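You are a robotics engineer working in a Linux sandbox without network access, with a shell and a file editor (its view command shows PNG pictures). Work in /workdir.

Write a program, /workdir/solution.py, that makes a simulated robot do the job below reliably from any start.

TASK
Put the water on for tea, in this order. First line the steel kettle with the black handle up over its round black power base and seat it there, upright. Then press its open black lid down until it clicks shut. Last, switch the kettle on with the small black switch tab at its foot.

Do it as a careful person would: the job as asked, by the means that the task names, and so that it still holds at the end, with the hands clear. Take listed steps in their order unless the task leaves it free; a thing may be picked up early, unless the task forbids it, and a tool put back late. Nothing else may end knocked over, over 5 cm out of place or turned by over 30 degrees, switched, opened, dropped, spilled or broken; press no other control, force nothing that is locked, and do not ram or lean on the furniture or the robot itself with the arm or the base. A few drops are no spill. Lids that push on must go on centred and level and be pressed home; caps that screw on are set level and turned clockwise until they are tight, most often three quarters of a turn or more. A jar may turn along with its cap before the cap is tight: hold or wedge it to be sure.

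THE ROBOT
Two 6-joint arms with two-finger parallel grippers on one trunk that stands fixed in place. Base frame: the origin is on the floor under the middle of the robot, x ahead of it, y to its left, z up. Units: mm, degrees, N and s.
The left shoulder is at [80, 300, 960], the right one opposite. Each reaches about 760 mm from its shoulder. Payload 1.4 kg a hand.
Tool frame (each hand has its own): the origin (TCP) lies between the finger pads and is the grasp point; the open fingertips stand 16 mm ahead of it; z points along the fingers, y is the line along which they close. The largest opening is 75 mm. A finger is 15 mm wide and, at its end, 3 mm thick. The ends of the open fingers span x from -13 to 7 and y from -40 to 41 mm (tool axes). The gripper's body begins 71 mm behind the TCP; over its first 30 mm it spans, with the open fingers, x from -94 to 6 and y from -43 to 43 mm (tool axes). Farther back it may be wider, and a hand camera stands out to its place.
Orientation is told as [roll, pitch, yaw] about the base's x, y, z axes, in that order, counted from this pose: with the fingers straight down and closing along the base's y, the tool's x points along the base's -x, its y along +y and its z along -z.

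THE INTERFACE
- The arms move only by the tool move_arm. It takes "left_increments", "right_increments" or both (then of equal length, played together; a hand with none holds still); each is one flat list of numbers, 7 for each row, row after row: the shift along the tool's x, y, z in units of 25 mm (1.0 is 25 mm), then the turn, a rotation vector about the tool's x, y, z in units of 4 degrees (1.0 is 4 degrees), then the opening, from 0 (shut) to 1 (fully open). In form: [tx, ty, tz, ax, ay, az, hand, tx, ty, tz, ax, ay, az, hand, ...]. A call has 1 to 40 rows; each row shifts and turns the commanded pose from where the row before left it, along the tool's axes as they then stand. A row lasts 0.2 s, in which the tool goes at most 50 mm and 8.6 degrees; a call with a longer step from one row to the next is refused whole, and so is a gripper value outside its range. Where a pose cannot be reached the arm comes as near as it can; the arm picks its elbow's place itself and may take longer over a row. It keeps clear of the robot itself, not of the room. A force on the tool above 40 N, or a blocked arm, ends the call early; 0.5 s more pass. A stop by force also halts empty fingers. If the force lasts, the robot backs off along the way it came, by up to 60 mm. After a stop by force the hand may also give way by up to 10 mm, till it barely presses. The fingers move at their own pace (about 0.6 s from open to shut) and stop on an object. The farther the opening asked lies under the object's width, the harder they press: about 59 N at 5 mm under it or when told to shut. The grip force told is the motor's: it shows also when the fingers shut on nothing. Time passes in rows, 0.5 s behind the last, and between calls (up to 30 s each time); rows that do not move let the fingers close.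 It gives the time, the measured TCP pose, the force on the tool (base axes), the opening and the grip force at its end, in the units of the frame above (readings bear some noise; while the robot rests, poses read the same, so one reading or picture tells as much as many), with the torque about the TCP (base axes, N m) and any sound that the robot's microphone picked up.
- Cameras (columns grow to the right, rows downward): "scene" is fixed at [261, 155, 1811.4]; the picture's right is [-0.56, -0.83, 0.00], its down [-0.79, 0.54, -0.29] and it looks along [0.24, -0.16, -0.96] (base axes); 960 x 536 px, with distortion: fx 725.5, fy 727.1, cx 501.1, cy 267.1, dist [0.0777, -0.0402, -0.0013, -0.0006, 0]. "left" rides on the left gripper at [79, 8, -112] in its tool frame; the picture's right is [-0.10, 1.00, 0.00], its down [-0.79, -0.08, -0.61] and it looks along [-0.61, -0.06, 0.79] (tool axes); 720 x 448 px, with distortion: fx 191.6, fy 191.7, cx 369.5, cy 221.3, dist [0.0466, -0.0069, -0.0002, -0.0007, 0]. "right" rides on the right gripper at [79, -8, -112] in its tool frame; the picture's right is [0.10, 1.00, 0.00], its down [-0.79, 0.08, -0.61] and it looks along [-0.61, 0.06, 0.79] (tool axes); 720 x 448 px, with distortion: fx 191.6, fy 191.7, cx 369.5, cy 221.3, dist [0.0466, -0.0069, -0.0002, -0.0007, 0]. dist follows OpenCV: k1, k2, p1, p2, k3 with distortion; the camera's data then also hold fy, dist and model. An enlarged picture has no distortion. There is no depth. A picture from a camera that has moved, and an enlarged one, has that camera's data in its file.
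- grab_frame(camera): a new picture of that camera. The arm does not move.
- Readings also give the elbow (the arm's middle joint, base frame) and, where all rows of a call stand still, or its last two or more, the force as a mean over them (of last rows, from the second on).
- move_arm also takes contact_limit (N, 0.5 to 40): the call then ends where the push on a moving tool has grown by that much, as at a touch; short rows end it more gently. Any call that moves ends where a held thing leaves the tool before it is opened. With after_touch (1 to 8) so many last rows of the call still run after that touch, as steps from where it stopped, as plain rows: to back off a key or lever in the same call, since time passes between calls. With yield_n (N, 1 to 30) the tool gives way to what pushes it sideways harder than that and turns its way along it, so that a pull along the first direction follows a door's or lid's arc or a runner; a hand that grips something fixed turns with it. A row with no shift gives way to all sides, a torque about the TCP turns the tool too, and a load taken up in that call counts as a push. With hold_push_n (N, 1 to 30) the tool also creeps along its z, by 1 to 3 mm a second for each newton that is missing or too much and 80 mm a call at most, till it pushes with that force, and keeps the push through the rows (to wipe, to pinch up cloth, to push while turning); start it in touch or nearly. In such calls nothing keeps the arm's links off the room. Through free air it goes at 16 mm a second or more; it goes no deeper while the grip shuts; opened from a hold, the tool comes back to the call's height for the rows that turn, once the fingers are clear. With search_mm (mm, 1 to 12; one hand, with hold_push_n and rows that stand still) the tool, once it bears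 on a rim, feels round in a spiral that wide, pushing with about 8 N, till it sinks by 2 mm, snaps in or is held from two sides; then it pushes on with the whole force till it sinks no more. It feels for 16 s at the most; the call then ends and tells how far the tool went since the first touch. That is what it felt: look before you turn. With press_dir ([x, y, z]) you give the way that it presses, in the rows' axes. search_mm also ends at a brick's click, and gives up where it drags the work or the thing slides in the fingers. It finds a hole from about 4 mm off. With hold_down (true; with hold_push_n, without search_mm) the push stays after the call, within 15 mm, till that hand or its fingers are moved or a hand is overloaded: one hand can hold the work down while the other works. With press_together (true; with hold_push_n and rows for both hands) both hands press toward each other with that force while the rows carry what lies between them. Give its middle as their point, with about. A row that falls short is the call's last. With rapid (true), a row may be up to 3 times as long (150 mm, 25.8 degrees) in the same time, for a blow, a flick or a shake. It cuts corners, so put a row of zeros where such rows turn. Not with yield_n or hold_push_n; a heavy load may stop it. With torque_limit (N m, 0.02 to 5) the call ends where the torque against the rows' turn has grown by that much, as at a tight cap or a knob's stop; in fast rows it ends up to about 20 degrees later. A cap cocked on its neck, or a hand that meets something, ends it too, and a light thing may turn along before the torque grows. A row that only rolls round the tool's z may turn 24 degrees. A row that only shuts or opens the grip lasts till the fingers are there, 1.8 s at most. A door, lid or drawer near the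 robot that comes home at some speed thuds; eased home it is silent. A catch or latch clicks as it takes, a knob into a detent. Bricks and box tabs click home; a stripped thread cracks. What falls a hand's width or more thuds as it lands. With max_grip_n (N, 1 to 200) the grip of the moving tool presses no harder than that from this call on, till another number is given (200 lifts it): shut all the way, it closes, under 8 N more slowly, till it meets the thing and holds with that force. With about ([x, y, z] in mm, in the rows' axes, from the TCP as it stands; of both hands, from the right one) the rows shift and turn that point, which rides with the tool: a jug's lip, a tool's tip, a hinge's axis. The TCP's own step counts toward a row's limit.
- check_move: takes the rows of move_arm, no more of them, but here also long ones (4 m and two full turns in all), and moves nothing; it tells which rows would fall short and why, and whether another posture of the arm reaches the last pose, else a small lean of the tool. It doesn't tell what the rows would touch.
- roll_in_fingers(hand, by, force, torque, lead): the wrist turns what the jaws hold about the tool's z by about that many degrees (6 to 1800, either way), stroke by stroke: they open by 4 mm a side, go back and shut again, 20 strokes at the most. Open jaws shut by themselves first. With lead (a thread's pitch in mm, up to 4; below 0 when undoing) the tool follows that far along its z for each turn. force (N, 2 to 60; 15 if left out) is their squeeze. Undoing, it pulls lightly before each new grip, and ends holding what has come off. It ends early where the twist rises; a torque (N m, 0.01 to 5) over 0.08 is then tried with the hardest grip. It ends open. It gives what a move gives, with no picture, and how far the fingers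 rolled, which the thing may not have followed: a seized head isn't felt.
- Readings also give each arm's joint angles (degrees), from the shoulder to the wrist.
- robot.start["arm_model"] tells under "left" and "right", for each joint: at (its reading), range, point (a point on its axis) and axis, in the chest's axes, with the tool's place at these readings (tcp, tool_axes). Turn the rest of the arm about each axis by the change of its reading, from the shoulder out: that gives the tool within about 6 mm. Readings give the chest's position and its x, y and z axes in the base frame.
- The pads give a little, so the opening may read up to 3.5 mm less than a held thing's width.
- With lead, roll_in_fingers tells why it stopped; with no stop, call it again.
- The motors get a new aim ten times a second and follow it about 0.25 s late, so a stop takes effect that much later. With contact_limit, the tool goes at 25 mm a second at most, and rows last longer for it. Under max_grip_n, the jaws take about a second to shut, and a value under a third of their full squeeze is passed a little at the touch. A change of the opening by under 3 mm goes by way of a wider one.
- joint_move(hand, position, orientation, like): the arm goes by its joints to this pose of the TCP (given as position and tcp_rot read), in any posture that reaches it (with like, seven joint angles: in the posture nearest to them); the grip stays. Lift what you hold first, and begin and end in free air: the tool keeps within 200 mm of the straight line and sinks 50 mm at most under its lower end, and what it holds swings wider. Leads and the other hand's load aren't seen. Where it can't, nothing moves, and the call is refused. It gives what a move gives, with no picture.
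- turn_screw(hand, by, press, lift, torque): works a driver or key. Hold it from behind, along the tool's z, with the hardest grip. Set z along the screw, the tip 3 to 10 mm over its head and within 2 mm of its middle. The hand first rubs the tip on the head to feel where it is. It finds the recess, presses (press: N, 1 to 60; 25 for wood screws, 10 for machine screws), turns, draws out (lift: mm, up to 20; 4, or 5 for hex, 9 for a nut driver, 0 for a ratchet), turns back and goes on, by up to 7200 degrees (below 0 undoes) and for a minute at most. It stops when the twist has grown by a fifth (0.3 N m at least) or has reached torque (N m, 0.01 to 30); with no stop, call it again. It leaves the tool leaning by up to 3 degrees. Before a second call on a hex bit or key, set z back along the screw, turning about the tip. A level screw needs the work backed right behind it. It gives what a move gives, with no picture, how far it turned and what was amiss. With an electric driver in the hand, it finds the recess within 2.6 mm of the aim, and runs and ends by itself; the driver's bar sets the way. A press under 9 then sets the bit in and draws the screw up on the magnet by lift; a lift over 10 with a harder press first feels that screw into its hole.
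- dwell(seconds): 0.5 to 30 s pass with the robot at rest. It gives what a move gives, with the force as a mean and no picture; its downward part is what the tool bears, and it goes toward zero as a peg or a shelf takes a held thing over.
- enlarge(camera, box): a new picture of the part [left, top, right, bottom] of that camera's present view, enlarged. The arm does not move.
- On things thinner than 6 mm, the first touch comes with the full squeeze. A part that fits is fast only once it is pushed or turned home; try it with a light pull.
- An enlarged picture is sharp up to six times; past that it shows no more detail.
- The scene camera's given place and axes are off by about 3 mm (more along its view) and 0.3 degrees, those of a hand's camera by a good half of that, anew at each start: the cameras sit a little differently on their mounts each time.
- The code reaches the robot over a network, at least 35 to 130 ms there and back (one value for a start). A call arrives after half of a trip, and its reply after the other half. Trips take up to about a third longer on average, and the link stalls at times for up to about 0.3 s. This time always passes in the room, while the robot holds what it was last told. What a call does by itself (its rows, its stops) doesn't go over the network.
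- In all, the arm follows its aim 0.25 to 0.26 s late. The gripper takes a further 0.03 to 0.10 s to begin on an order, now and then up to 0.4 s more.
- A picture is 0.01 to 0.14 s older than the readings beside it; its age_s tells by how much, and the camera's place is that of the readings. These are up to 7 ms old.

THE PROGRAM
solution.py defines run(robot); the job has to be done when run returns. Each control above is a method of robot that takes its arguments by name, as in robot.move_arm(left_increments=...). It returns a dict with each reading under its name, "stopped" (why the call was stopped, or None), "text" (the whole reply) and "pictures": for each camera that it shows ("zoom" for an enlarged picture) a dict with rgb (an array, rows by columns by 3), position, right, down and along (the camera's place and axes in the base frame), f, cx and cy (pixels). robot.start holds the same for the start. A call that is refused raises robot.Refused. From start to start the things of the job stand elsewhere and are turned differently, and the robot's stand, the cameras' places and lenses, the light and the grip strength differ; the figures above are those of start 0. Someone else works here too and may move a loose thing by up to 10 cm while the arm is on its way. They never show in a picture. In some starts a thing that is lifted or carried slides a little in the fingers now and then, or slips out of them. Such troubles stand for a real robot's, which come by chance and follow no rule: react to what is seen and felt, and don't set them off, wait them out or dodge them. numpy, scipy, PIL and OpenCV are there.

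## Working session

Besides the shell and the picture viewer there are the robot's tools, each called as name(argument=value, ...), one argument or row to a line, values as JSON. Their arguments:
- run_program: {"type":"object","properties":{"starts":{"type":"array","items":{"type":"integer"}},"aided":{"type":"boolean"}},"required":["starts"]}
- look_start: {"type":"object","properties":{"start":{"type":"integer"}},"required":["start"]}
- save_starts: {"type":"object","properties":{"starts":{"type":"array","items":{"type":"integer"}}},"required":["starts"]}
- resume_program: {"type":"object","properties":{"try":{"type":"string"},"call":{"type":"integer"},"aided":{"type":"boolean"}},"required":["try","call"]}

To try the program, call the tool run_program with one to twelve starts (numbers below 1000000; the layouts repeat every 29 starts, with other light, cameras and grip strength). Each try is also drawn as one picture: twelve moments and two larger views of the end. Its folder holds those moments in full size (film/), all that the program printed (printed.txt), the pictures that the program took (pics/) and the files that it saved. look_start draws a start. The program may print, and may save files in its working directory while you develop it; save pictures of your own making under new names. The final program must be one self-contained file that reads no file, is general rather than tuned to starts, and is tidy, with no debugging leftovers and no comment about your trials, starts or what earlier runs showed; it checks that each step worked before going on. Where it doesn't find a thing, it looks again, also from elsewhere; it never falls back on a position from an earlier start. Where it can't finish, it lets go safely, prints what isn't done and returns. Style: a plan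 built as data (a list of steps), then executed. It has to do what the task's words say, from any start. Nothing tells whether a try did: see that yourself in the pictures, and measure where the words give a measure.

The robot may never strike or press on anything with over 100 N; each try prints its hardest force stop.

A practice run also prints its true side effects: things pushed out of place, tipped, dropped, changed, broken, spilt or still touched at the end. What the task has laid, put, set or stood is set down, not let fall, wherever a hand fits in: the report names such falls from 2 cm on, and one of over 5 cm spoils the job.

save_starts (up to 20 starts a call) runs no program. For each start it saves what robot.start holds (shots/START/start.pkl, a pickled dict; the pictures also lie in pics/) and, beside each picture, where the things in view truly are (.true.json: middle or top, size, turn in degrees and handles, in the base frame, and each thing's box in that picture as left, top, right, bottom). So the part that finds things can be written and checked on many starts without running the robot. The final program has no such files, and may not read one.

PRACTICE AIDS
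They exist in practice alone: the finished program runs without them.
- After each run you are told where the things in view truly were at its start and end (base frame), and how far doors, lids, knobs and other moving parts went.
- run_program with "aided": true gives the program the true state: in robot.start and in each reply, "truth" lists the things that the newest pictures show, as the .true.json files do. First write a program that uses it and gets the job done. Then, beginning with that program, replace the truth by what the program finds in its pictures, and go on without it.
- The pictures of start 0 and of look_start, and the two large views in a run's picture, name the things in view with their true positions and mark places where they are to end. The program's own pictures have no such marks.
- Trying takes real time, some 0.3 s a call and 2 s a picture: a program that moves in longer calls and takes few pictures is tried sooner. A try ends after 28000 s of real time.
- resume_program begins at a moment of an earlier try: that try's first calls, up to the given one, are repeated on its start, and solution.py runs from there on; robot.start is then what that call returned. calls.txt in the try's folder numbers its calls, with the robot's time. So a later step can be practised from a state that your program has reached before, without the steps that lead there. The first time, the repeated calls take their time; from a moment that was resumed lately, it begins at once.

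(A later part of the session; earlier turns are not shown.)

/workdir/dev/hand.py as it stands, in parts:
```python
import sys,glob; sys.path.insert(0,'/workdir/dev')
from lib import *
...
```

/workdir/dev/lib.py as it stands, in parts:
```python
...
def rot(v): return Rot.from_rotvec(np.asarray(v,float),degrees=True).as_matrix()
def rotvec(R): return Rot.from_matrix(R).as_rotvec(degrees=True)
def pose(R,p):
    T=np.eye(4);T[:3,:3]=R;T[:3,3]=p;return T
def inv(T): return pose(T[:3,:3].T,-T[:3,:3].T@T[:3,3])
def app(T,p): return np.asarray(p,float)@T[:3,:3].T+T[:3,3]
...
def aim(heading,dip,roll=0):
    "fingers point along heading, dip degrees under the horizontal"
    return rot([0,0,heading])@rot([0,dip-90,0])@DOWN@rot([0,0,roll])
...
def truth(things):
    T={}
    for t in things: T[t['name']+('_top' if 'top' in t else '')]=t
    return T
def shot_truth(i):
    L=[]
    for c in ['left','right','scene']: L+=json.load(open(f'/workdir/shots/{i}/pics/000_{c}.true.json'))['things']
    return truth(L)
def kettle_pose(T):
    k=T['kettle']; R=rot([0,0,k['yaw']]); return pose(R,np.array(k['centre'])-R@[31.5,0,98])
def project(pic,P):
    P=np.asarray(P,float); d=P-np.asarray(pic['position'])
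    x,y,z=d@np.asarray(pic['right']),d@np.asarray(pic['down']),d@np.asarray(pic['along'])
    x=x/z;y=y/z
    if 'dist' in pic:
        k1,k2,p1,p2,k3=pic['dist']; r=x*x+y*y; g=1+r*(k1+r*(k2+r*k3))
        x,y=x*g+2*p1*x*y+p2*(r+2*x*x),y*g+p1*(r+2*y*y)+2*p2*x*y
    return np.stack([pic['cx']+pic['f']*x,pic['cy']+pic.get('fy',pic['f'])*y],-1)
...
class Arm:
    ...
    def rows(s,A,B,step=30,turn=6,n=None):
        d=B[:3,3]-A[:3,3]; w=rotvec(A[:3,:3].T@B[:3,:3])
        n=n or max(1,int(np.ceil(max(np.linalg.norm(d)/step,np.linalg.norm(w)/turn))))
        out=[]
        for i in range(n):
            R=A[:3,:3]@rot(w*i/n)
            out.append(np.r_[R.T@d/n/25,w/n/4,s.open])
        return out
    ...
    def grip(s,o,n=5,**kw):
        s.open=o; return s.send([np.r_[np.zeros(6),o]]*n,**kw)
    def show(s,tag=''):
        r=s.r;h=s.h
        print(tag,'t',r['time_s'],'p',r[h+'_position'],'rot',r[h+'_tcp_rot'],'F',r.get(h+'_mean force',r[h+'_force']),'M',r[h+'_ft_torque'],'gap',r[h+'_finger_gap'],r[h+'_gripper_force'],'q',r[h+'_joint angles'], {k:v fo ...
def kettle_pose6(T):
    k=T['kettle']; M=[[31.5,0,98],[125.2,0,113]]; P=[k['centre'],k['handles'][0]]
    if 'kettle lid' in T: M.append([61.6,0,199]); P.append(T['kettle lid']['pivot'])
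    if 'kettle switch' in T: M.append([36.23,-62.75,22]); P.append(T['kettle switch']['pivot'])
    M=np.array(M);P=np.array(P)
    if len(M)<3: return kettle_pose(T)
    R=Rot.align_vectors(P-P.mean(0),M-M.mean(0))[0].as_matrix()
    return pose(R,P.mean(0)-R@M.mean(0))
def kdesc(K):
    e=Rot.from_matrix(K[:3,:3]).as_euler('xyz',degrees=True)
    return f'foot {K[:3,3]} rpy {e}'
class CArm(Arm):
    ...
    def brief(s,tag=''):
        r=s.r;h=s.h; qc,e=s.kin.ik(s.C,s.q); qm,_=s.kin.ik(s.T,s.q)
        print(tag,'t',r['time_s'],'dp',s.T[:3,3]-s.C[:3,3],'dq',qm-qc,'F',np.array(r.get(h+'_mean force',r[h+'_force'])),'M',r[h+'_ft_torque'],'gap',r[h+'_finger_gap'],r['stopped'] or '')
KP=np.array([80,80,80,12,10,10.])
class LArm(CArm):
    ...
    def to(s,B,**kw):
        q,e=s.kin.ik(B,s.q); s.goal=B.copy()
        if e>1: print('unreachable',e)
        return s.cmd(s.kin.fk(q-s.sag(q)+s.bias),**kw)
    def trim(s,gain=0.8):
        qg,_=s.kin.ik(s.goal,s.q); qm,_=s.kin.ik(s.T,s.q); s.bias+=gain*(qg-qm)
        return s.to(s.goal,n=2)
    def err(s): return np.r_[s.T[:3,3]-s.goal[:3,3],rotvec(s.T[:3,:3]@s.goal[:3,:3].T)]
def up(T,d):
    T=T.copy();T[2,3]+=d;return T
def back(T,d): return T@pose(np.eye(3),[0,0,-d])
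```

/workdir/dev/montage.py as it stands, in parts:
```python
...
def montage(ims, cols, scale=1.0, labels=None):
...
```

View /workdir/view/a.png

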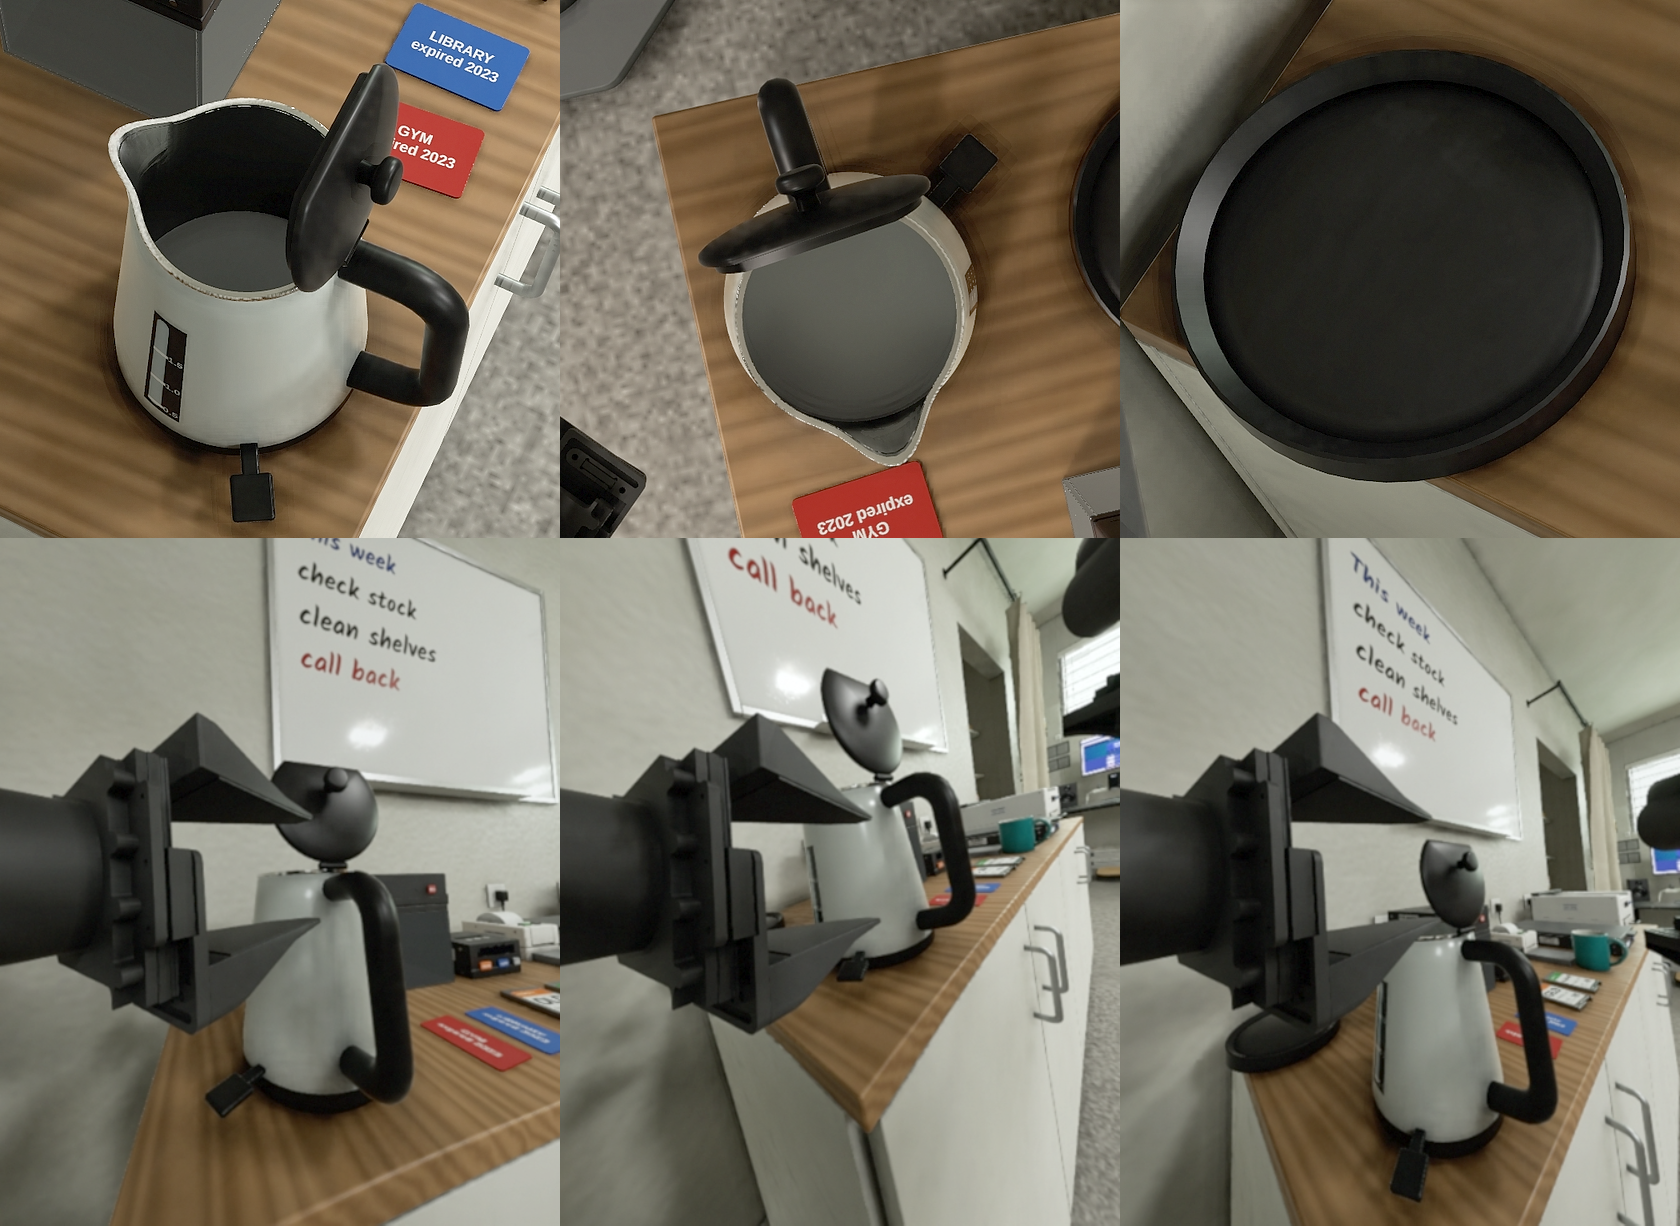

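```bash
cd /workdir; cat > dev/vision.py <<'E'
import cv2
import numpy as np
from scipy.interpolate import splev, splprep
from lib import rot, rotvec, pose, inv, app as apply, Z

DARK, PALE = 0, 1

M = dict(
    band_z=16., band_r=77., foot_r=76., foot_z=1.,
    r1=78., r2=74., r3=68.5, r4=63., rim_z=195., rim_r=59., spout=22., spout_w=18., spout_z=0.,
    h0u=62., h0z=181., h1u=98., h1z=184., h2u=119., h2z=167., h3u=125., h3z=120., h4u=127., h4z=74., h5u=112., h5z=53., h6u=78., h6z=42.,
    hw=12.5, ht=11.,
    s0=98., s1=125., sw=13., sz0=19., sz1=26.,
    lid_c=61., lid_r=61., lid_h0=-1., lid_h1=4., lid_cut=108.,
    g0=-122., g1=-103., gz0=42., gz1=150.)
BODY_Z = [22., 80., 135., 190.]
HINGE = np.array([61.6, 0., 199.])
SWITCH_TURN = -60.

def unit(v):
    v = np.asarray(v, float)
    return v / np.maximum(np.linalg.norm(v, axis=-1, keepdims=True), 1e-9)

def body_radius(z):
    return np.interp(z, BODY_Z, [M['r1'], M['r2'], M['r3'], M['r4']])

def ring(angles):
    a = np.radians(angles)
    return np.stack([np.cos(a), np.sin(a), 0 * a], -1)

def handle_line(n=36):
    pts = np.array([[M[f'h{i}u'], M[f'h{i}z']] for i in range(7)])
    tck, _ = splprep(pts.T, s=0)
    t = np.linspace(0, 1, n)
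    (u, z), (du, dz) = splev(t, tck), splev(t, tck, der=1)
    return np.stack([u, 0 * u, z], -1), unit(np.stack([du, 0 * u, dz], -1))

def lid_frame(angle):
    "Origin at the hinge; x runs along the lid, z is its outer side."
    return pose(rot([0, angle, 0]) @ np.diag([-1., -1, 1]), HINGE)

class Outline:
    def __init__(self):
        self.rows = []
    def add(self, name, points, along, outward, inside, keep=None):
        points = np.asarray(points, float)
        along, outward = np.broadcast_to(along, points.shape), np.broadcast_to(outward, points.shape)
        keep = np.ones(len(points), bool) if keep is None else keep
        self.rows.append((np.full(len(points), name), points, along, outward, np.full(len(points), inside), keep))
    def done(self):
        self.name, self.points, self.along, self.outward, self.inside, self.keep = (np.concatenate(c) for c in zip(*self.rows))
        return self

def kettle_outline(eye, lid=82., hide=True):
    o = Outline()
    # the body's sides
    z = np.linspace(26, 176, 16)
    r = body_radius(z); slope = (body_radius(z + 2) - body_radius(z - 2)) / 4
    c = (r + slope * (eye[2] - z)) / np.hypot(*eye[:2])
    for side in (1, -1):
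        e = ring(np.degrees(np.arctan2(eye[1], eye[0]) + side * np.arccos(np.clip(c, -1, 1))))
        o.add('side', e * r[:, None] + np.outer(z, Z), Z + e * slope[:, None], e, PALE, (abs(c) < .85) & ((z < 150) | (e[:, 0] > -.8)))
    a = np.arange(2.5, 360, 5.); e = ring(a); t = ring(a + 90)
    p = e * M['band_r'] + M['band_z'] * Z
    view = unit(eye - p); facing = np.sum(view * (e + .09 * Z), 1)
    o.add('band', p, t, e * view[:, 2:] - Z * facing[:, None], PALE, facing > .04)
    p = e * M['foot_r'] + M['foot_z'] * Z
    facing = np.sum(unit(eye - p) * e, 1)
    o.add('foot', p, t, e * view[:, 2:] - Z * facing[:, None], DARK, facing > .2)
    bulge = np.exp(-((a - 180) / M['spout_w']) ** 2)
    p = e * (M['rim_r'] + M['spout'] * bulge)[:, None] + np.outer(M['rim_z'] + M['spout_z'] * bulge, Z)
    t_rim = unit(np.roll(p, -1, 0) - np.roll(p, 1, 0))
    o.add('rim', p, t_rim, np.cross(t_rim, Z), DARK, np.full(len(a), unit(eye - M['rim_z'] * Z)[2] > .6))
    # gauge
    z = np.linspace(M['gz0'] + 5, M['gz1'] - 5, 8)
    for key, s in (('g0', -90), ('g1', 90)):
        g = ring(M[key]); p = g * body_radius(z)[:, None] + np.outer(z, Z)
        o.add('gauge', p, Z - .09 * g, ring(M[key] + s), DARK, unit(eye - p) @ (g + .09 * Z) > .25)
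    for key, s in (('gz0', -1), ('gz1', 1)):
        ga = np.linspace(M['g0'] + 4, M['g1'] - 4, 3); g = ring(ga); p = g * body_radius(M[key]) + M[key] * Z
        o.add('gauge', p, ring(ga + 90), s * Z, DARK, np.sum(unit(eye - p) * (g + .09 * Z), 1) > .25)
    # handle
    c, t = handle_line()
    view = unit(eye - c); n = unit(np.cross(t, view)); y = np.array([0, 1., 0]); w = np.cross(t, y)
    ny, nw = n @ y * M['hw'], np.sum(n * w, 1) * M['ht']
    reach = (np.outer(ny * M['hw'], y) + w * (nw * M['ht'])[:, None]) / np.hypot(ny, nw)[:, None]
    for side in (1, -1):
        p = c + side * reach
        o.add('handle', p, t, side * n, DARK, (np.hypot(p[:, 0], p[:, 1]) > body_radius(p[:, 2]) + 4) & (abs(np.sum(t * view, 1)) < .96))
    # switch tab
    u, v = ring(SWITCH_TURN), ring(SWITCH_TURN + 90); mid = u * (M['s0'] + M['s1']) / 2; half = (M['s1'] - M['s0']) / 2
    for out, run, d, w in ((u, v, half, M['sw']), (v, u, M['sw'], half), (-v, u, M['sw'], half)):
        p = mid + out * d + np.outer(np.linspace(-.65, .65, 4) * w, run)
        o.add('switch', p + Z * (M['sz0'] if (eye - p[0]) @ out > 0 else M['sz1']), run, out, DARK)
    # lid
    L = lid_frame(lid)
    if lid > 20:
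        a = np.arange(0, 360, 10.); e = ring(a); p = e * M['lid_r'] + [M['lid_c'], 0, 0]
        eye_l = apply(inv(L), eye); view = unit(eye_l - p)
        upper = (np.sum(view * e, 1) > 0) != (eye_l[2] > 0)
        p[:, 2] = np.where(upper, M['lid_h1'], M['lid_h0'])
        o.add('lid', apply(L, p), ring(a + 90) @ L[:3, :3].T, e @ L[:3, :3].T, DARK, (p[:, 0] < M['lid_cut'] - 3) & (p[:, 0] > 6) & (abs(view[:, 2]) > .4))
    o.done()
    if hide:
        d = unit(eye - o.points)
        s = o.points[:, None] + d[:, None] * np.arange(8, 260, 7.)[:, None]
        o.keep &= ~((np.hypot(s[..., 0], s[..., 1]) < body_radius(s[..., 2]) - 1.5) & (s[..., 2] > 0) & (s[..., 2] < 193)).any(1)
        balls = np.vstack([handle_line(60)[0], np.outer([84, 98, 112], u) + 22 * Z])
        rel = balls[None] - o.points[:, None]; depth = np.einsum('nmk,nk->nm', rel, d)
        miss = np.sum(rel ** 2, -1) - depth ** 2
        own = np.isin(o.name, ['handle', 'switch'])[:, None]
        hit = (depth > np.where(own, 6, -5)) & (miss < np.where(own, 10, 16) ** 2)
        hit[o.name == 'switch', -3:] = False
        o.keep &= ~hit.any(1)
        sl = apply(inv(L), s)
        o.keep &= (o.name == 'lid') | ~((np.hypot(sl[..., 0] - M['lid_c'], sl[..., 1]) < M['lid_r'] + 4) & (sl[..., 2] > -9) & (sl[..., 2] < 16)).any(1)
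    return o

class View:
    def __init__(self, pic):
        axes = np.array([pic['right'], pic['down'], pic['along']], float).T
        u, _, v = np.linalg.svd(axes)
        self.pose = pose(u @ v, pic['position'])
        self.f = np.array([pic['f'], pic.get('fy', pic['f'])]); self.c = np.array([pic['cx'], pic['cy']])
        self.dist = np.asarray(pic.get('dist', np.zeros(5)), float)
        self.rgb = np.asarray(pic['rgb'])
        img = self.rgb.astype(np.float32)
        self.layers = [cv2.GaussianBlur(l, (0, 0), .8) for l in (img.max(2), 255 - img.min(2))]
        self.free = np.ones(img.shape[:2], np.uint8)
    def pixels(self, points):
        p = (points - self.pose[:3, 3]) @ self.pose[:3, :3]
        z = np.maximum(p[..., 2], 1.); x, y = p[..., 0] / z, p[..., 1] / z
        k1, k2, p1, p2, k3 = self.dist
        r = np.minimum(x * x + y * y, 6.); g = 1 + r * (k1 + r * (k2 + r * k3))
        return np.stack([x * g + 2 * p1 * x * y + p2 * (r + 2 * x * x), y * g + p1 * (r + 2 * y * y) + 2 * p2 * x * y], -1) * self.f + self.c
    def sample(self, layer, px):
        flat = px.reshape(-1, px.shape[-2], 2).astype(np.float32)
        return np.concatenate([cv2.remap(layer, flat[i:i + 30000], None, cv2.INTER_LINEAR, borderMode=cv2.BORDER_REPLICATE) for i in range(0, len(flat), 30000)]).reshape(px.shape[:-1])
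    def sees(self, px):
        h, w = self.free.shape; x, y = np.rint(px[..., 0]).astype(int), np.rint(px[..., 1]).astype(int)
        return (x > 2) & (x < w - 3) & (y > 2) & (y < h - 3) & (self.free[np.clip(y, 0, h - 1), np.clip(x, 0, w - 1)] > 0)
    def hide(self, points, margin=0):
        hull = cv2.convexHull(np.clip(self.pixels(points), -3000, 3000).astype(np.int32))
        cv2.fillConvexPoly(self.free, hull, 0)
        if margin: cv2.polylines(self.free, [hull], True, 0, 2 * int(margin))

def hand_hulls(gap):
    "Convex parts of a hand in its tool frame."
    parts = []
    for s in (1, -1):
        g = gap / 2
        parts.append([[x, s * (g + y), z] for x, y, z in ((4, 0, 17), (-9, 0, 17), (4, 3, 17), (-9, 3, 17), (8, 0, -52), (8, 24, -52), (-75, 0, -52), (-75, 24, -52))])
        parts.append([[x, y, z] for x in (8, -94) for y in (s * (g + 24), -s * 10) for z in (-46, -66)])
    parts.append([[x, y, z] for x in (8, -94) for y in (-44, 44) for z in (-58, -90)])
    parts.append([[x, y, z] for x in (-10, -80) for y in (-34, 34) for z in (-80, -130)])
    return [np.array(p, float) for p in parts]

def normals(view, T, o):
    p = apply(T, o.points); px = view.pixels(p)
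    t = unit(view.pixels(p + o.along @ T[:3, :3].T) - px)
    n = np.stack([t[:, 1], -t[:, 0]], -1)
    n *= np.where(np.sum(n * (view.pixels(p + o.outward @ T[:3, :3].T) - px), 1) < 0, -1, 1)[:, None]
    return p, px, n

def find_edges(view, T, o, reach):
    "Offsets (px) along the outline's normals to the best edge of the right sense, and its contrast."
    p, px, n = normals(view, T, o)
    s = np.arange(-reach - 2, reach + 2.1, .5)
    line = px[:, None] + n[:, None] * s[:, None]
    dark = (o.inside == DARK)[:, None]
    prof = np.where(dark, view.sample(view.layers[0], line), view.sample(view.layers[1], line))
    step = prof[:, 6:] - prof[:, :-6]; s = s[3:-3]
    level = (prof[:, 6:] + prof[:, :-6]) / 2
    contrast = step / (np.where(dark, level, 255 - level) + 25)
    peak = (step[:, 1:-1] >= step[:, 2:]) & (step[:, 1:-1] > step[:, :-2])
    merit = np.where(peak, np.minimum(contrast[:, 1:-1], .6) * np.exp(-.5 * (s[1:-1] / (.8 * reach)) ** 2), 0)
    k = merit.argmax(1) + 1; i = np.arange(len(k))
    a, b, c = step[i, k - 1], step[i, k], step[i, k + 1]
    offset = s[k] + .25 * np.clip((a - c) / np.minimum(a - 2 * b + c, -1e-6), -1, 1)
    seen = o.keep & view.sees(px)
    strength = np.where(seen & (merit.max(1) > 0) & view.sees(px + n * offset[:, None]), contrast[i, k], 0)
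    return p, px, n, offset, strength, seen

def nudge(T, x, centre):
    R = rot(x[3:]); c = apply(T, centre)
    return pose(R, c - R @ c + x[:3]) @ T

def fit(view, outline, T, prior, sigma, reaches, centre=(0, 0, 100.)):
    sigma = np.asarray(sigma, float)
    for reach in reaches:
        o = outline(apply(inv(T), view.pose[:3, 3]))
        p, px, n, offset, strength, seen = find_edges(view, T, o, reach)
        c = apply(T, centre)
        moves = [np.broadcast_to(e, p.shape) for e in np.eye(3)] + [np.cross(np.radians(e), p - c) for e in np.eye(3)]
        J = np.stack([np.sum((view.pixels(p + .1 * m) - px) * n, 1) / .1 for m in moves], 1)
        away = np.r_[c - apply(prior, centre), rotvec(T[:3, :3] @ prior[:3, :3].T)]
        base = np.clip((strength - .08) / .3, 0, 1); x = np.zeros(6)
        for scale in (reach, reach / 2, max(reach / 4, .8), max(reach / 4, .8)):
            w = base / (1 + ((offset - J @ x) / scale) ** 2) ** 2 / max(reach / 3, 1.) ** 2
            H = J.T @ (J * w[:, None]) + np.diag(sigma ** -2)
            x = np.linalg.solve(H, J.T @ (w * offset) - away / sigma ** 2)
        T = nudge(T, x, centre)
    good = (strength > .12) & (abs(offset - J @ x) < 1.5)
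    return T, dict(share=good.sum() / max(seen.sum(), 1), count=int(good.sum()), spread=np.sqrt(np.diag(np.linalg.inv(H))),
                   parts={k: (int((good & (o.name == k)).sum()), int((seen & (o.name == k)).sum())) for k in np.unique(o.name[seen])})

def contrast_scores(view, o, poses, width):
    "For each pose, how well the picture is dark and pale where the outline says so."
    T0 = poses[len(poses) // 2]
    k = o.keep
    p = o.points[k]; eye = apply(inv(T0), view.pose[:3, 3]); d = unit(eye - p)
    n = unit(np.cross(o.along[k], d)); n *= np.sign(np.sum(n * o.outward[k], 1))[:, None]
    dark = o.inside[k] == DARK
    pts = np.vstack([p - width * n, p + width * n])
    out = []
    for i in range(0, len(poses), 2000):
        P = poses[i:i + 2000]
        px = view.pixels(np.einsum('hij,nj->hni', P[:, :3, :3], pts, optimize=True) + P[:, None, :3, 3])
        v = np.where(np.r_[dark, dark], view.sample(view.layers[0], px), 255 - view.sample(view.layers[1], px))
        ok = view.sees(px); a, b = v[:, :len(p)], v[:, len(p):]
        c = np.clip(np.where(dark, b - a, a - b) / (a + b + 30), -.2, .35)
        out.append(np.mean(c * (ok[:, :len(p)] & ok[:, len(p):]), 1))
    return np.concatenate(out)

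def draw(view, T, o, scale=1, reach=3):
    im = cv2.resize((255 * (view.rgb[:, :, ::-1] / 255.) ** .7).astype(np.uint8), None, fx=scale, fy=scale, interpolation=cv2.INTER_CUBIC)
    m = cv2.resize(view.free, None, fx=scale, fy=scale, interpolation=cv2.INTER_NEAREST) == 0
    im[m] = im[m] * .7 + np.array([60, 0, 0])
    p, px, n, offset, strength, seen = find_edges(view, T, o, reach)
    for q, s, off in zip(px[seen], strength[seen], offset[seen]):
        cv2.circle(im, tuple(np.rint(((q + .5) * scale - .5) * 8).astype(int)), 14, (0, 255, 0) if s > .12 and abs(off) < 1.5 else (0, 0, 255), -1, cv2.LINE_AA, 3)
    return im
E
cat > dev/t1.py <<'E'
import sys,glob,time; sys.path.insert(0,'/workdir/dev')
from lib import *; from vision import *; from montage import montage
def grid(T,step,n,axes=(0,1,2)):
    r=np.arange(-n,n+1)*step
    G=np.stack(np.meshgrid(*[r if a in axes else [0] for a in range(3)],indexing='ij'),-1).reshape(-1,3)
    P=np.repeat(T[None],len(G),0); P[:,:3,3]+=G; return P
data=[];ims=[]
for run in ['008_start17','008_start7','008_start3']:
    for tag,pic,T,tool in pickle.load(open(f'runs/{run}/views.pkl','rb')):
        if tag=='base': continue
        v=View(pic); K=kettle_pose(T)
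        if tool is not None:
            for h in hand_hulls(60): v.hide(app(tool,h),3)
        o=kettle_outline(app(inv(K),v.pose[:3,3]))
        P=grid(K,5,7) if tool is not None else grid(K,2,5,(0,1))
        s=contrast_scores(v,o,P,4); K1=P[s.argmax()]
        F,info=fit(v,kettle_outline,K1,K,[20,20,20,4,4,4] if tool is not None else [5,5,3,.3,.3,1],[10,8,6,4,3,3])
        print(run,tag,round(s.max(),3),(K1-K)[:3,3],(F-K)[:3,3],rotvec(F[:3,:3]@K[:3,:3].T),round(info['share'],2))
        data.append((pic,tool,K,F))
        im=draw(v,F,kettle_outline(app(inv(F),v.pose[:3,3])),1 if tool is None else 1.25)
        ims.append(im[:,200:760] if tool is None else np.rot90(im,-1)[230:790])
pickle.dump(data,open('dev/cal.pkl','wb'))
cv2.imwrite('view/a.png',montage([np.ascontiguousarray(ims[i]) for i in (0,6,9,1,3,7)],3))
E
python3 dev/t1.py
```

```text
008_start17 kettle 0.243 [ 4. -4.  0.] [ 5.2 -2.7 -4.3] [-0. -0. -0.] 0.57
008_start17 pre 0.238 [10.  0. -5.] [ 9.2  4.3 -9.1] [1.9 1.8 1. ] 0.56
008_start17 kettle_pre 0.211 [ 4. -4.  0.] [ 4.8 -2.8 -3.8] [-0.1  0.1 -0.1] 0.55
008_start17 side 0.249 [ 20. -10. -10.] [12.  -2.7 -8.7] [ 1.6  1.3 -0.2] 0.66
008_start17 high 0.258 [  5.   0. -10.] [ 6.6  1.2 -9. ] [ 2.   1.9 -0.6] 0.69
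008_start17 side0 0.231 [  0. -10. -10.] [-3.7 -3.6 -9.7] [ 3.2  2.2 -0.5] 0.63
008_start7 kettle 0.306 [-6.  2.  0.] [-6.6  3.3 -2.1] [ 0.  -0.3 -0.5] 0.49
008_start7 pre 0.175 [ 15.   0. -10.] [11.4  3.9 -6.6] [ 5.   1.5 -3.3] 0.6
008_start7 kettle_pre 0.308 [-6.  2.  0.] [-6.4  2.4 -4.9] [-0.2 -0.3 -0.5] 0.5
008_start3 kettle 0.255 [-2.  2.  0.] [-1.6  2.2 -8.7] [ 0.2 -0.   0.2] 0.56
008_start3 pre 0.211 [  5.  -5. -10.] [  2.6 -11.2  -9.6] [-2.6  1.3 -0.8] 0.58
008_start3 kettle_pre 0.25 [-2.  2.  0.] [-1.6  2.2 -8.7] [0.2 0.  0.1] 0.54
008_start3 side 0.209 [-5.  5. -5.] [-7.2 -4.7 -6.4] [-1.7  4.4 -0.9] 0.68
008_start3 high 0.241 [ -5. -10. -15.] [-15.1  -9.8 -10. ] [-1.1  4.5 -1.8] 0.69
008_start3 side0 0.227 [-5.  0.  0.] [-6.5 -9.6 -5.4] [-2.2  3.  -4.6] 0.57
```

View /workdir/view/a.png

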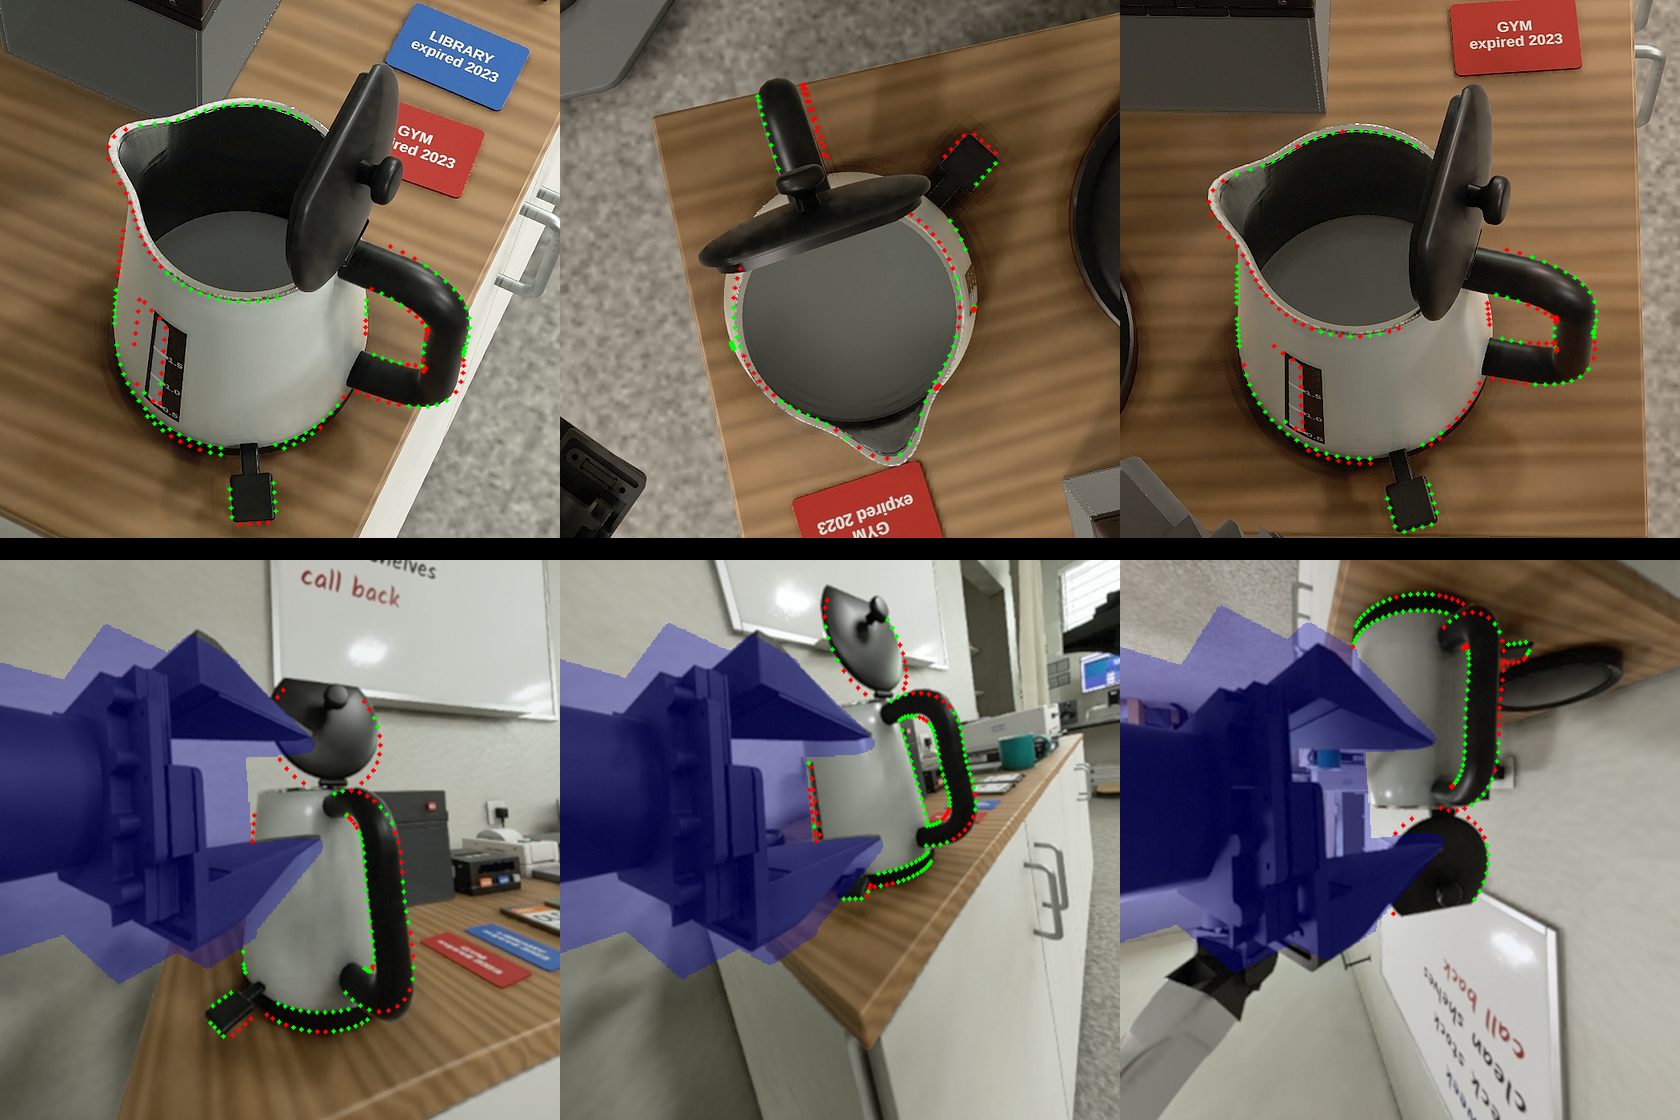

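```bash
cd /workdir; python3 - <<'E'
s=open('dev/vision.py').read()
s=s.replace("h0u=62., h0z=181., h1u=98., h1z=184., h2u=119., h2z=167., h3u=125., h3z=120., h4u=127., h4z=74., h5u=112., h5z=53., h6u=78., h6z=42.,",
"h0u=60., h0z=180., h1u=85., h1z=183., h2u=107., h2z=180., h3u=119., h3z=160., h4u=124., h4z=120., h5u=127., h5z=80., h6u=120., h6z=58., h7u=100., h7z=48., h8u=76., h8z=41.,")
s=s.replace("for i in range(7)])","for i in range(9)])").replace("g0=-122., g1=-103., gz0=42., gz1=150.","g0=-113., g1=-92., gz0=37., gz1=138.")
s=s.replace("lid_c=61., lid_r=61.","lid_c=63., lid_r=59.").replace("(8, 0, -52), (8, 24, -52), (-75, 0, -52), (-75, 24, -52)","(8, 0, -52), (8, 25, -44), (-60, 0, -45), (-60, 25, -44)")
s=s.replace("""    o.done()
""","""        p = np.array([[M['lid_cut'], y, M['lid_h1']] for y in np.linspace(-24, 24, 6)])
        o.add('lid', apply(L, p), L[:3, 1], L[:3, 0], DARK, unit(eye_l - p)[:, 2] > .4)
    o.done()
""")
s=s.replace("BODY_Z =","import os, json\nif os.path.exists('/workdir/dev/model.json'): M.update(json.load(open('/workdir/dev/model.json')))\nBODY_Z =")
open('dev/vision.py','w').write(s)
E
cat > dev/ba.py <<'E'
import sys,glob,time; sys.path.insert(0,'/workdir/dev')
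from lib import *; from vision import *; from montage import montage
import vision
views=[]
for pic,tool,K,F in pickle.load(open('dev/cal.pkl','rb')):
    v=View(pic)
    if tool is not None:
        for h in hand_hulls(60): v.hide(app(tool,h),3)
    views.append([v,K,F,np.array([20,20,20,4,4,4.] if tool is not None else [5,5,4,.3,.3,.6])])
for i in range(20):
    v=View(pickle.load(open(f'shots/{i}/start.pkl','rb'))['pictures']['scene']); K=kettle_pose(shot_truth(i))
    sg=np.array([5,5,4,.3,.3,.6]); F,_=fit(v,kettle_outline,K,K,sg,[8,6,4,3]); views.append([v,K,F,sg])
keys=list(M); M0=dict(M); M0.update(r1=78.,sz1=26.,foot_z=0.5)
sig={k:4. for k in keys}; sig.update(r1=.1,sz1=.2,foot_z=.2,h0u=.2,h8u=.2,h1u=.5,h7u=.5,h4z=.5,h5z=.5,h3z=.5,h2u=.5,h6u=.5,lid_h0=1.5,lid_h1=1.5)
for it,reach in enumerate([8,8,6,5,4,4,3,3,3,3]):
    n=len(keys); H=np.diag([sig[k]**-2 for k in keys]); g=np.array([(M0[k]-M[k])/sig[k]**2 for k in keys]); sh=[]
    for V in views:
        v,K,F,sg=V; rc=reach if v.f[0]>1000 or v.f[0]<300 else max(3,reach//2)
        F,info=fit(v,kettle_outline,F,K,sg,[rc,rc]); V[2]=F; sh.append(info['share'])
        eye=app(inv(F),v.pose[:3,3]); o=kettle_outline(eye)
        p,px,nn,off,st,seen=find_edges(v,F,o,rc)
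        w=np.clip((st-.08)/.3,0,1)/(1+(off/(rc/2))**2)**2
        Jm=[]
        for k in keys:
            M[k]+=.1; o2=kettle_outline(eye,hide=False); M[k]-=.1
            Jm.append(np.sum((v.pixels(app(F,o2.points))-px)*nn,1)/.1)
        Jm=np.clip(np.array(Jm).T,-10,10); c=app(F,[0,0,100.])
        moves=[np.broadcast_to(e,p.shape) for e in np.eye(3)]+[np.cross(np.radians(e),p-c) for e in np.eye(3)]
        Jp=np.stack([np.sum((v.pixels(p+.1*m)-px)*nn,1)/.1 for m in moves],1)
        away=np.r_[c-app(K,[0,0,100.]),rotvec(F[:3,:3]@K[:3,:3].T)]
        A=Jp.T@(Jp*w[:,None])+np.diag(sg**-2); B=Jm.T@(Jp*w[:,None]); b=Jp.T@(w*off)-away/sg**2
        H+=Jm.T@(Jm*w[:,None])-B@np.linalg.solve(A,B.T); g+=Jm.T@(w*off)-B@np.linalg.solve(A,b)
    x=np.linalg.solve(H,g)
    for k,d in zip(keys,x): M[k]+=d
    print(it,np.mean(sh).round(3),np.abs(x).max().round(2))
print({k:round(float(v),1) for k,v in M.items()})
json.dump({k:round(float(v),2) for k,v in M.items()},open('dev/model.json','w'))
d=np.array([np.r_[app(inv(K),F[:3,3]),rotvec(K[:3,:3].T@F[:3,:3])] for v,K,F,sg in views if v.f[0]>300]); print(d.mean(0).round(2),d.std(0).round(2))
ims=[]
for i in (0,6,9,1,3,7):
    v,K,F,sg=views[i]; hand=v.f[0]<300
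    im=draw(v,F,kettle_outline(app(inv(F),v.pose[:3,3])),1.25 if hand else 1)
    ims.append(np.ascontiguousarray(np.rot90(im,-1)[230:790] if hand else im[:,200:760]))
cv2.imwrite('view/a.png',montage(ims,3))
E
time python3 dev/ba.py
```

```text
0 0.702 4.22
1 0.844 1.8
2 0.912 2.42
3 0.922 0.82
4 0.925 1.12
5 0.923 1.71
6 0.923 1.17
7 0.922 1.02
8 0.922 0.38
9 0.922 0.23
{'band_z': 16.3, 'band_r': 78.1, 'foot_r': 77.6, 'foot_z': 0.8, 'r1': 78.3, 'r2': 73.4, 'r3': 67.4, 'r4': 61.7, 'rim_z': 195.7, 'rim_r': 55.6, 'spout': 19.8, 'spout_w': 17.3, 'spout_z': 1.1, 'h0u': 60.0, 'h0z': 178.6, 'h1u': 85.0, 'h1z': 180.7, 'h2u': 107.2, 'h2z': 177.8, 'h3u': 119.5, 'h3z': 160.0, 'h4u': 123.6, 'h4z': 120.1, 'h5u': 126.1, 'h5z': 80.1, 'h6u': 120.3, 'h6z': 54.6, 'h7u': 100.0, 'h7z': 42.7, 'h8u': 76.0, 'h8z': 36.2, 'hw': 11.3, 'ht': 10.9, 's0': 98.0, 's1': 125.8, 'sw': 12.4, 'sz0': 20.8, 'sz1': 25.7, 'lid_c': 62.4, 'lid_r': 58.2, 'lid_h0': -1.6, 'lid_h1': 2.1, 'lid_cut': 104.9, 'g0': -112.0, 'g1': -91.9, 'gz0': 34.3, 'gz1': 130.2}
[-0.2 -0.   0.3 -0.   0.1  0. ] [4.3 4.6 2.  0.1 0.2 0.3]
real	1m30.115s
user	1m59.893s
sys	0m3.359s
```

View /workdir/view/a.png

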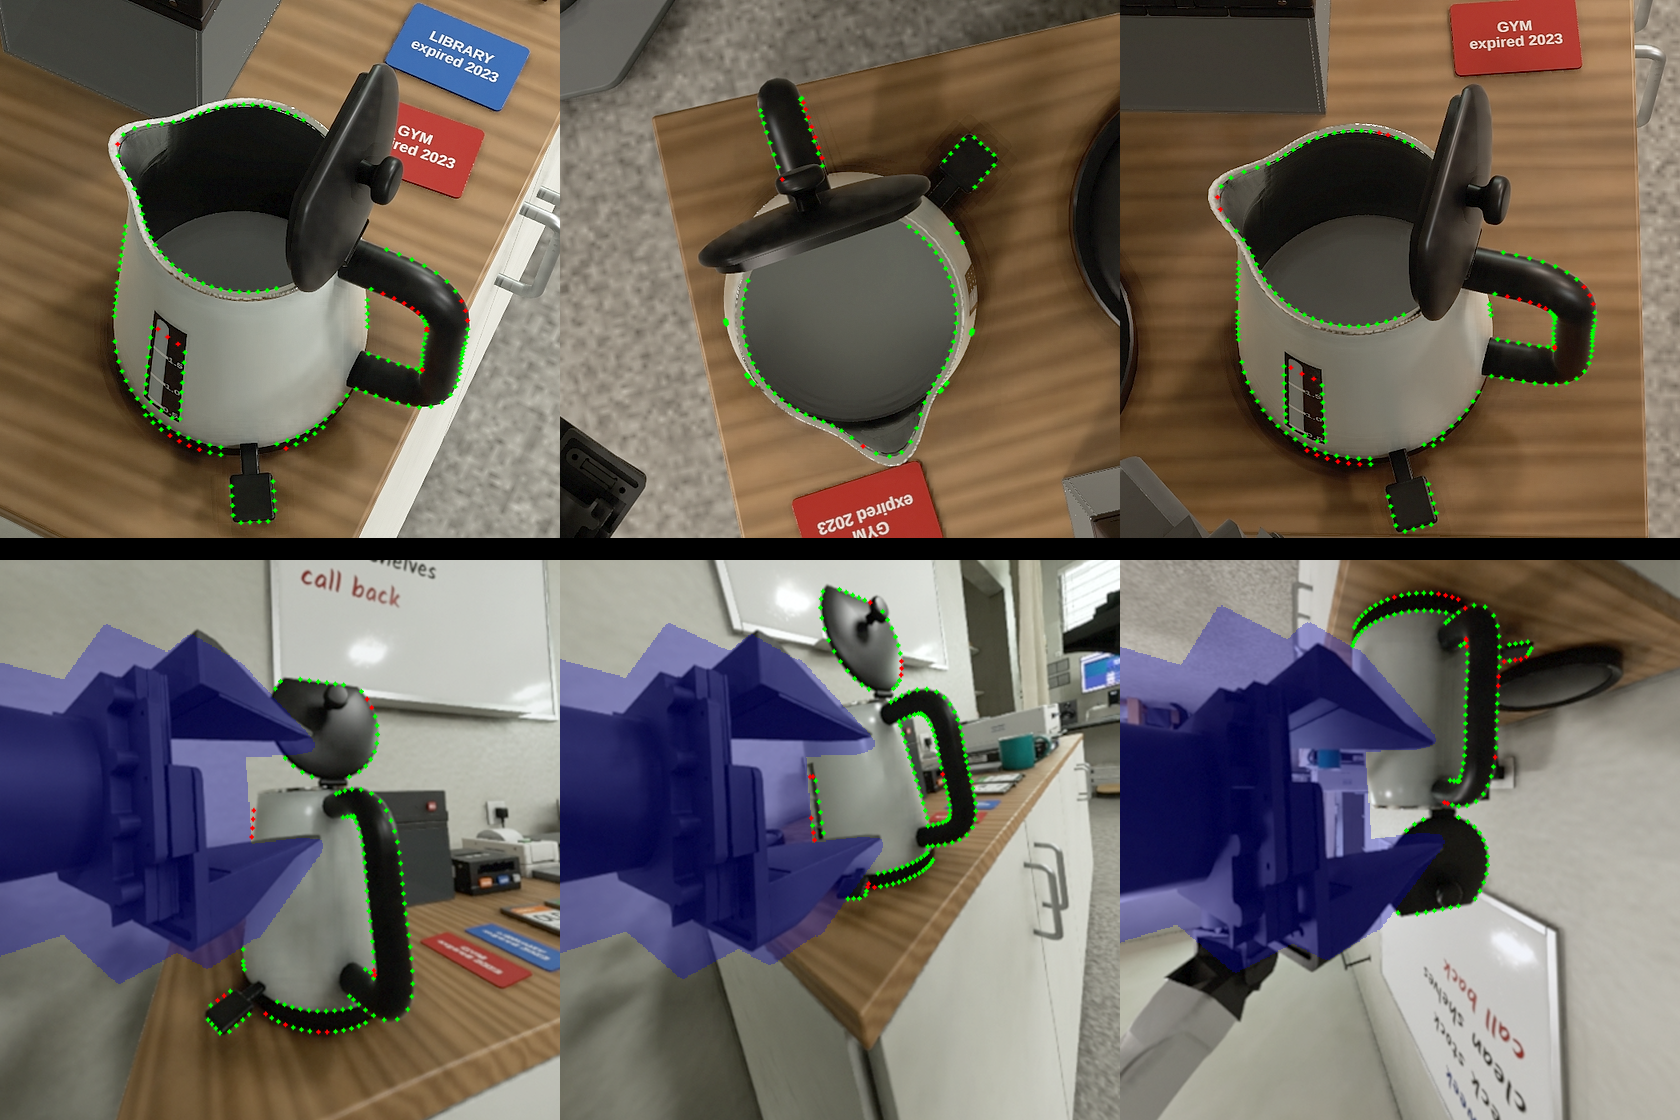

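```bash
cd /workdir; cat >> dev/vision.py <<'E'

def grid(T,step,n,axes=(0,1,2)):
    r=np.arange(-n,n+1)*step
    G=np.stack(np.meshgrid(*[r if a in axes else [0] for a in range(3)],indexing='ij'),-1).reshape(-1,3)
    P=np.repeat(T[None],len(G),0); P[:,:3,3]+=G; return P
def hand_fit(robot,a,K,n=7,lid=82.):
    v=View(robot.grab_frame(camera=a.h)['pictures'][a.h])
    for h in hand_hulls(a.r[a.h+'_finger_gap']): v.hide(apply(a.T,h),3)
    ol=lambda e:kettle_outline(e,lid)
    P=grid(K,5,n); s=contrast_scores(v,ol(apply(inv(K),v.pose[:3,3])),P,4)
    return fit(v,ol,P[s.argmax()],K,[20,20,20,4,4,4],[10,8,6,4,3,3])
E
cat > solution.py <<'E'
import sys; sys.path.insert(0,'/workdir/dev')
from lib import *
from vision import *
import lib
lib.KP[3]=10
def run(robot):
    a=LArm(robot,'left'); h='left'
    robot.grab_frame(camera='scene')
    def kk(): return kettle_pose6(truth(a.r['truth']))
    g=pose(aim(125,0,-90),[91,0,180])
    K=kettle_pose(truth(a.r['truth']))
    P=back(K@g,70)
    a.open=0.8
    a.to(pose(P[:3,:3],[400,150,980])); a.to(P)
    K=kettle_pose(truth(a.r['truth']))
    for d in (40,40,15,0,0):
        K,info=hand_fit(robot,a,K,7 if d==40 else 2); g1=inv(K)@a.T
        print('seen tcp',g1[:3,3],rotvec(g1[:3,:3]@g[:3,:3].T),round(info['share'],2),kdesc(K))
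        a.to(back(K@g,d),step=10); a.trim()
    G=K@g
    sc=robot.start['pictures']['scene']; c=project(sc,G[:3,3]); box=[int(c[0]-130),int(c[1]-100),int(c[0]+130),int(c[1]+100)]
    robot.enlarge(camera='scene',box=box)
    a.grip(0,6); print('grip',a.r[h+'_gripper_force'],a.r[h+'_finger_gap'])
    def rep(tag):
        K1,info=hand_fit(robot,a,a.T@inv(g),2); g1=inv(K1)@a.T
        print(tag,'err',a.err(),kdesc(kk()),'| seen',g1[:3,3],rotvec(g1[:3,:3]@g[:3,:3].T),round(info['share'],2),'F',np.array(a.r[h+'_force']),'M',a.r[h+'_ft_torque'],'gap',a.r[h+'_finger_gap'],a.r['stopped'] or '')
    rep('shut')
    a.com=app(inv(g),[5,0,80]); a.bias[:]=0
    for w in (4,7,9,11):
        a.weight=w; a.to(G,n=5); rep(f'load{w}')
    a.to(up(G,25),n=5); rep('up  ')
    a.trim(); a.trim(); rep('trim')
    a.grip(0,10); rep('hold'); a.brief()
    robot.enlarge(camera='scene',box=box)
    a.to(up(G,50),n=5); a.grip(0,5); rep('up  '); a.brief()
    a.to(up(G,25),n=5); a.grip(0,5); rep('dn  '); a.brief()
    pickle.dump(a.log,open('log.pkl','wb'))
E
```

```text
(no output)
```

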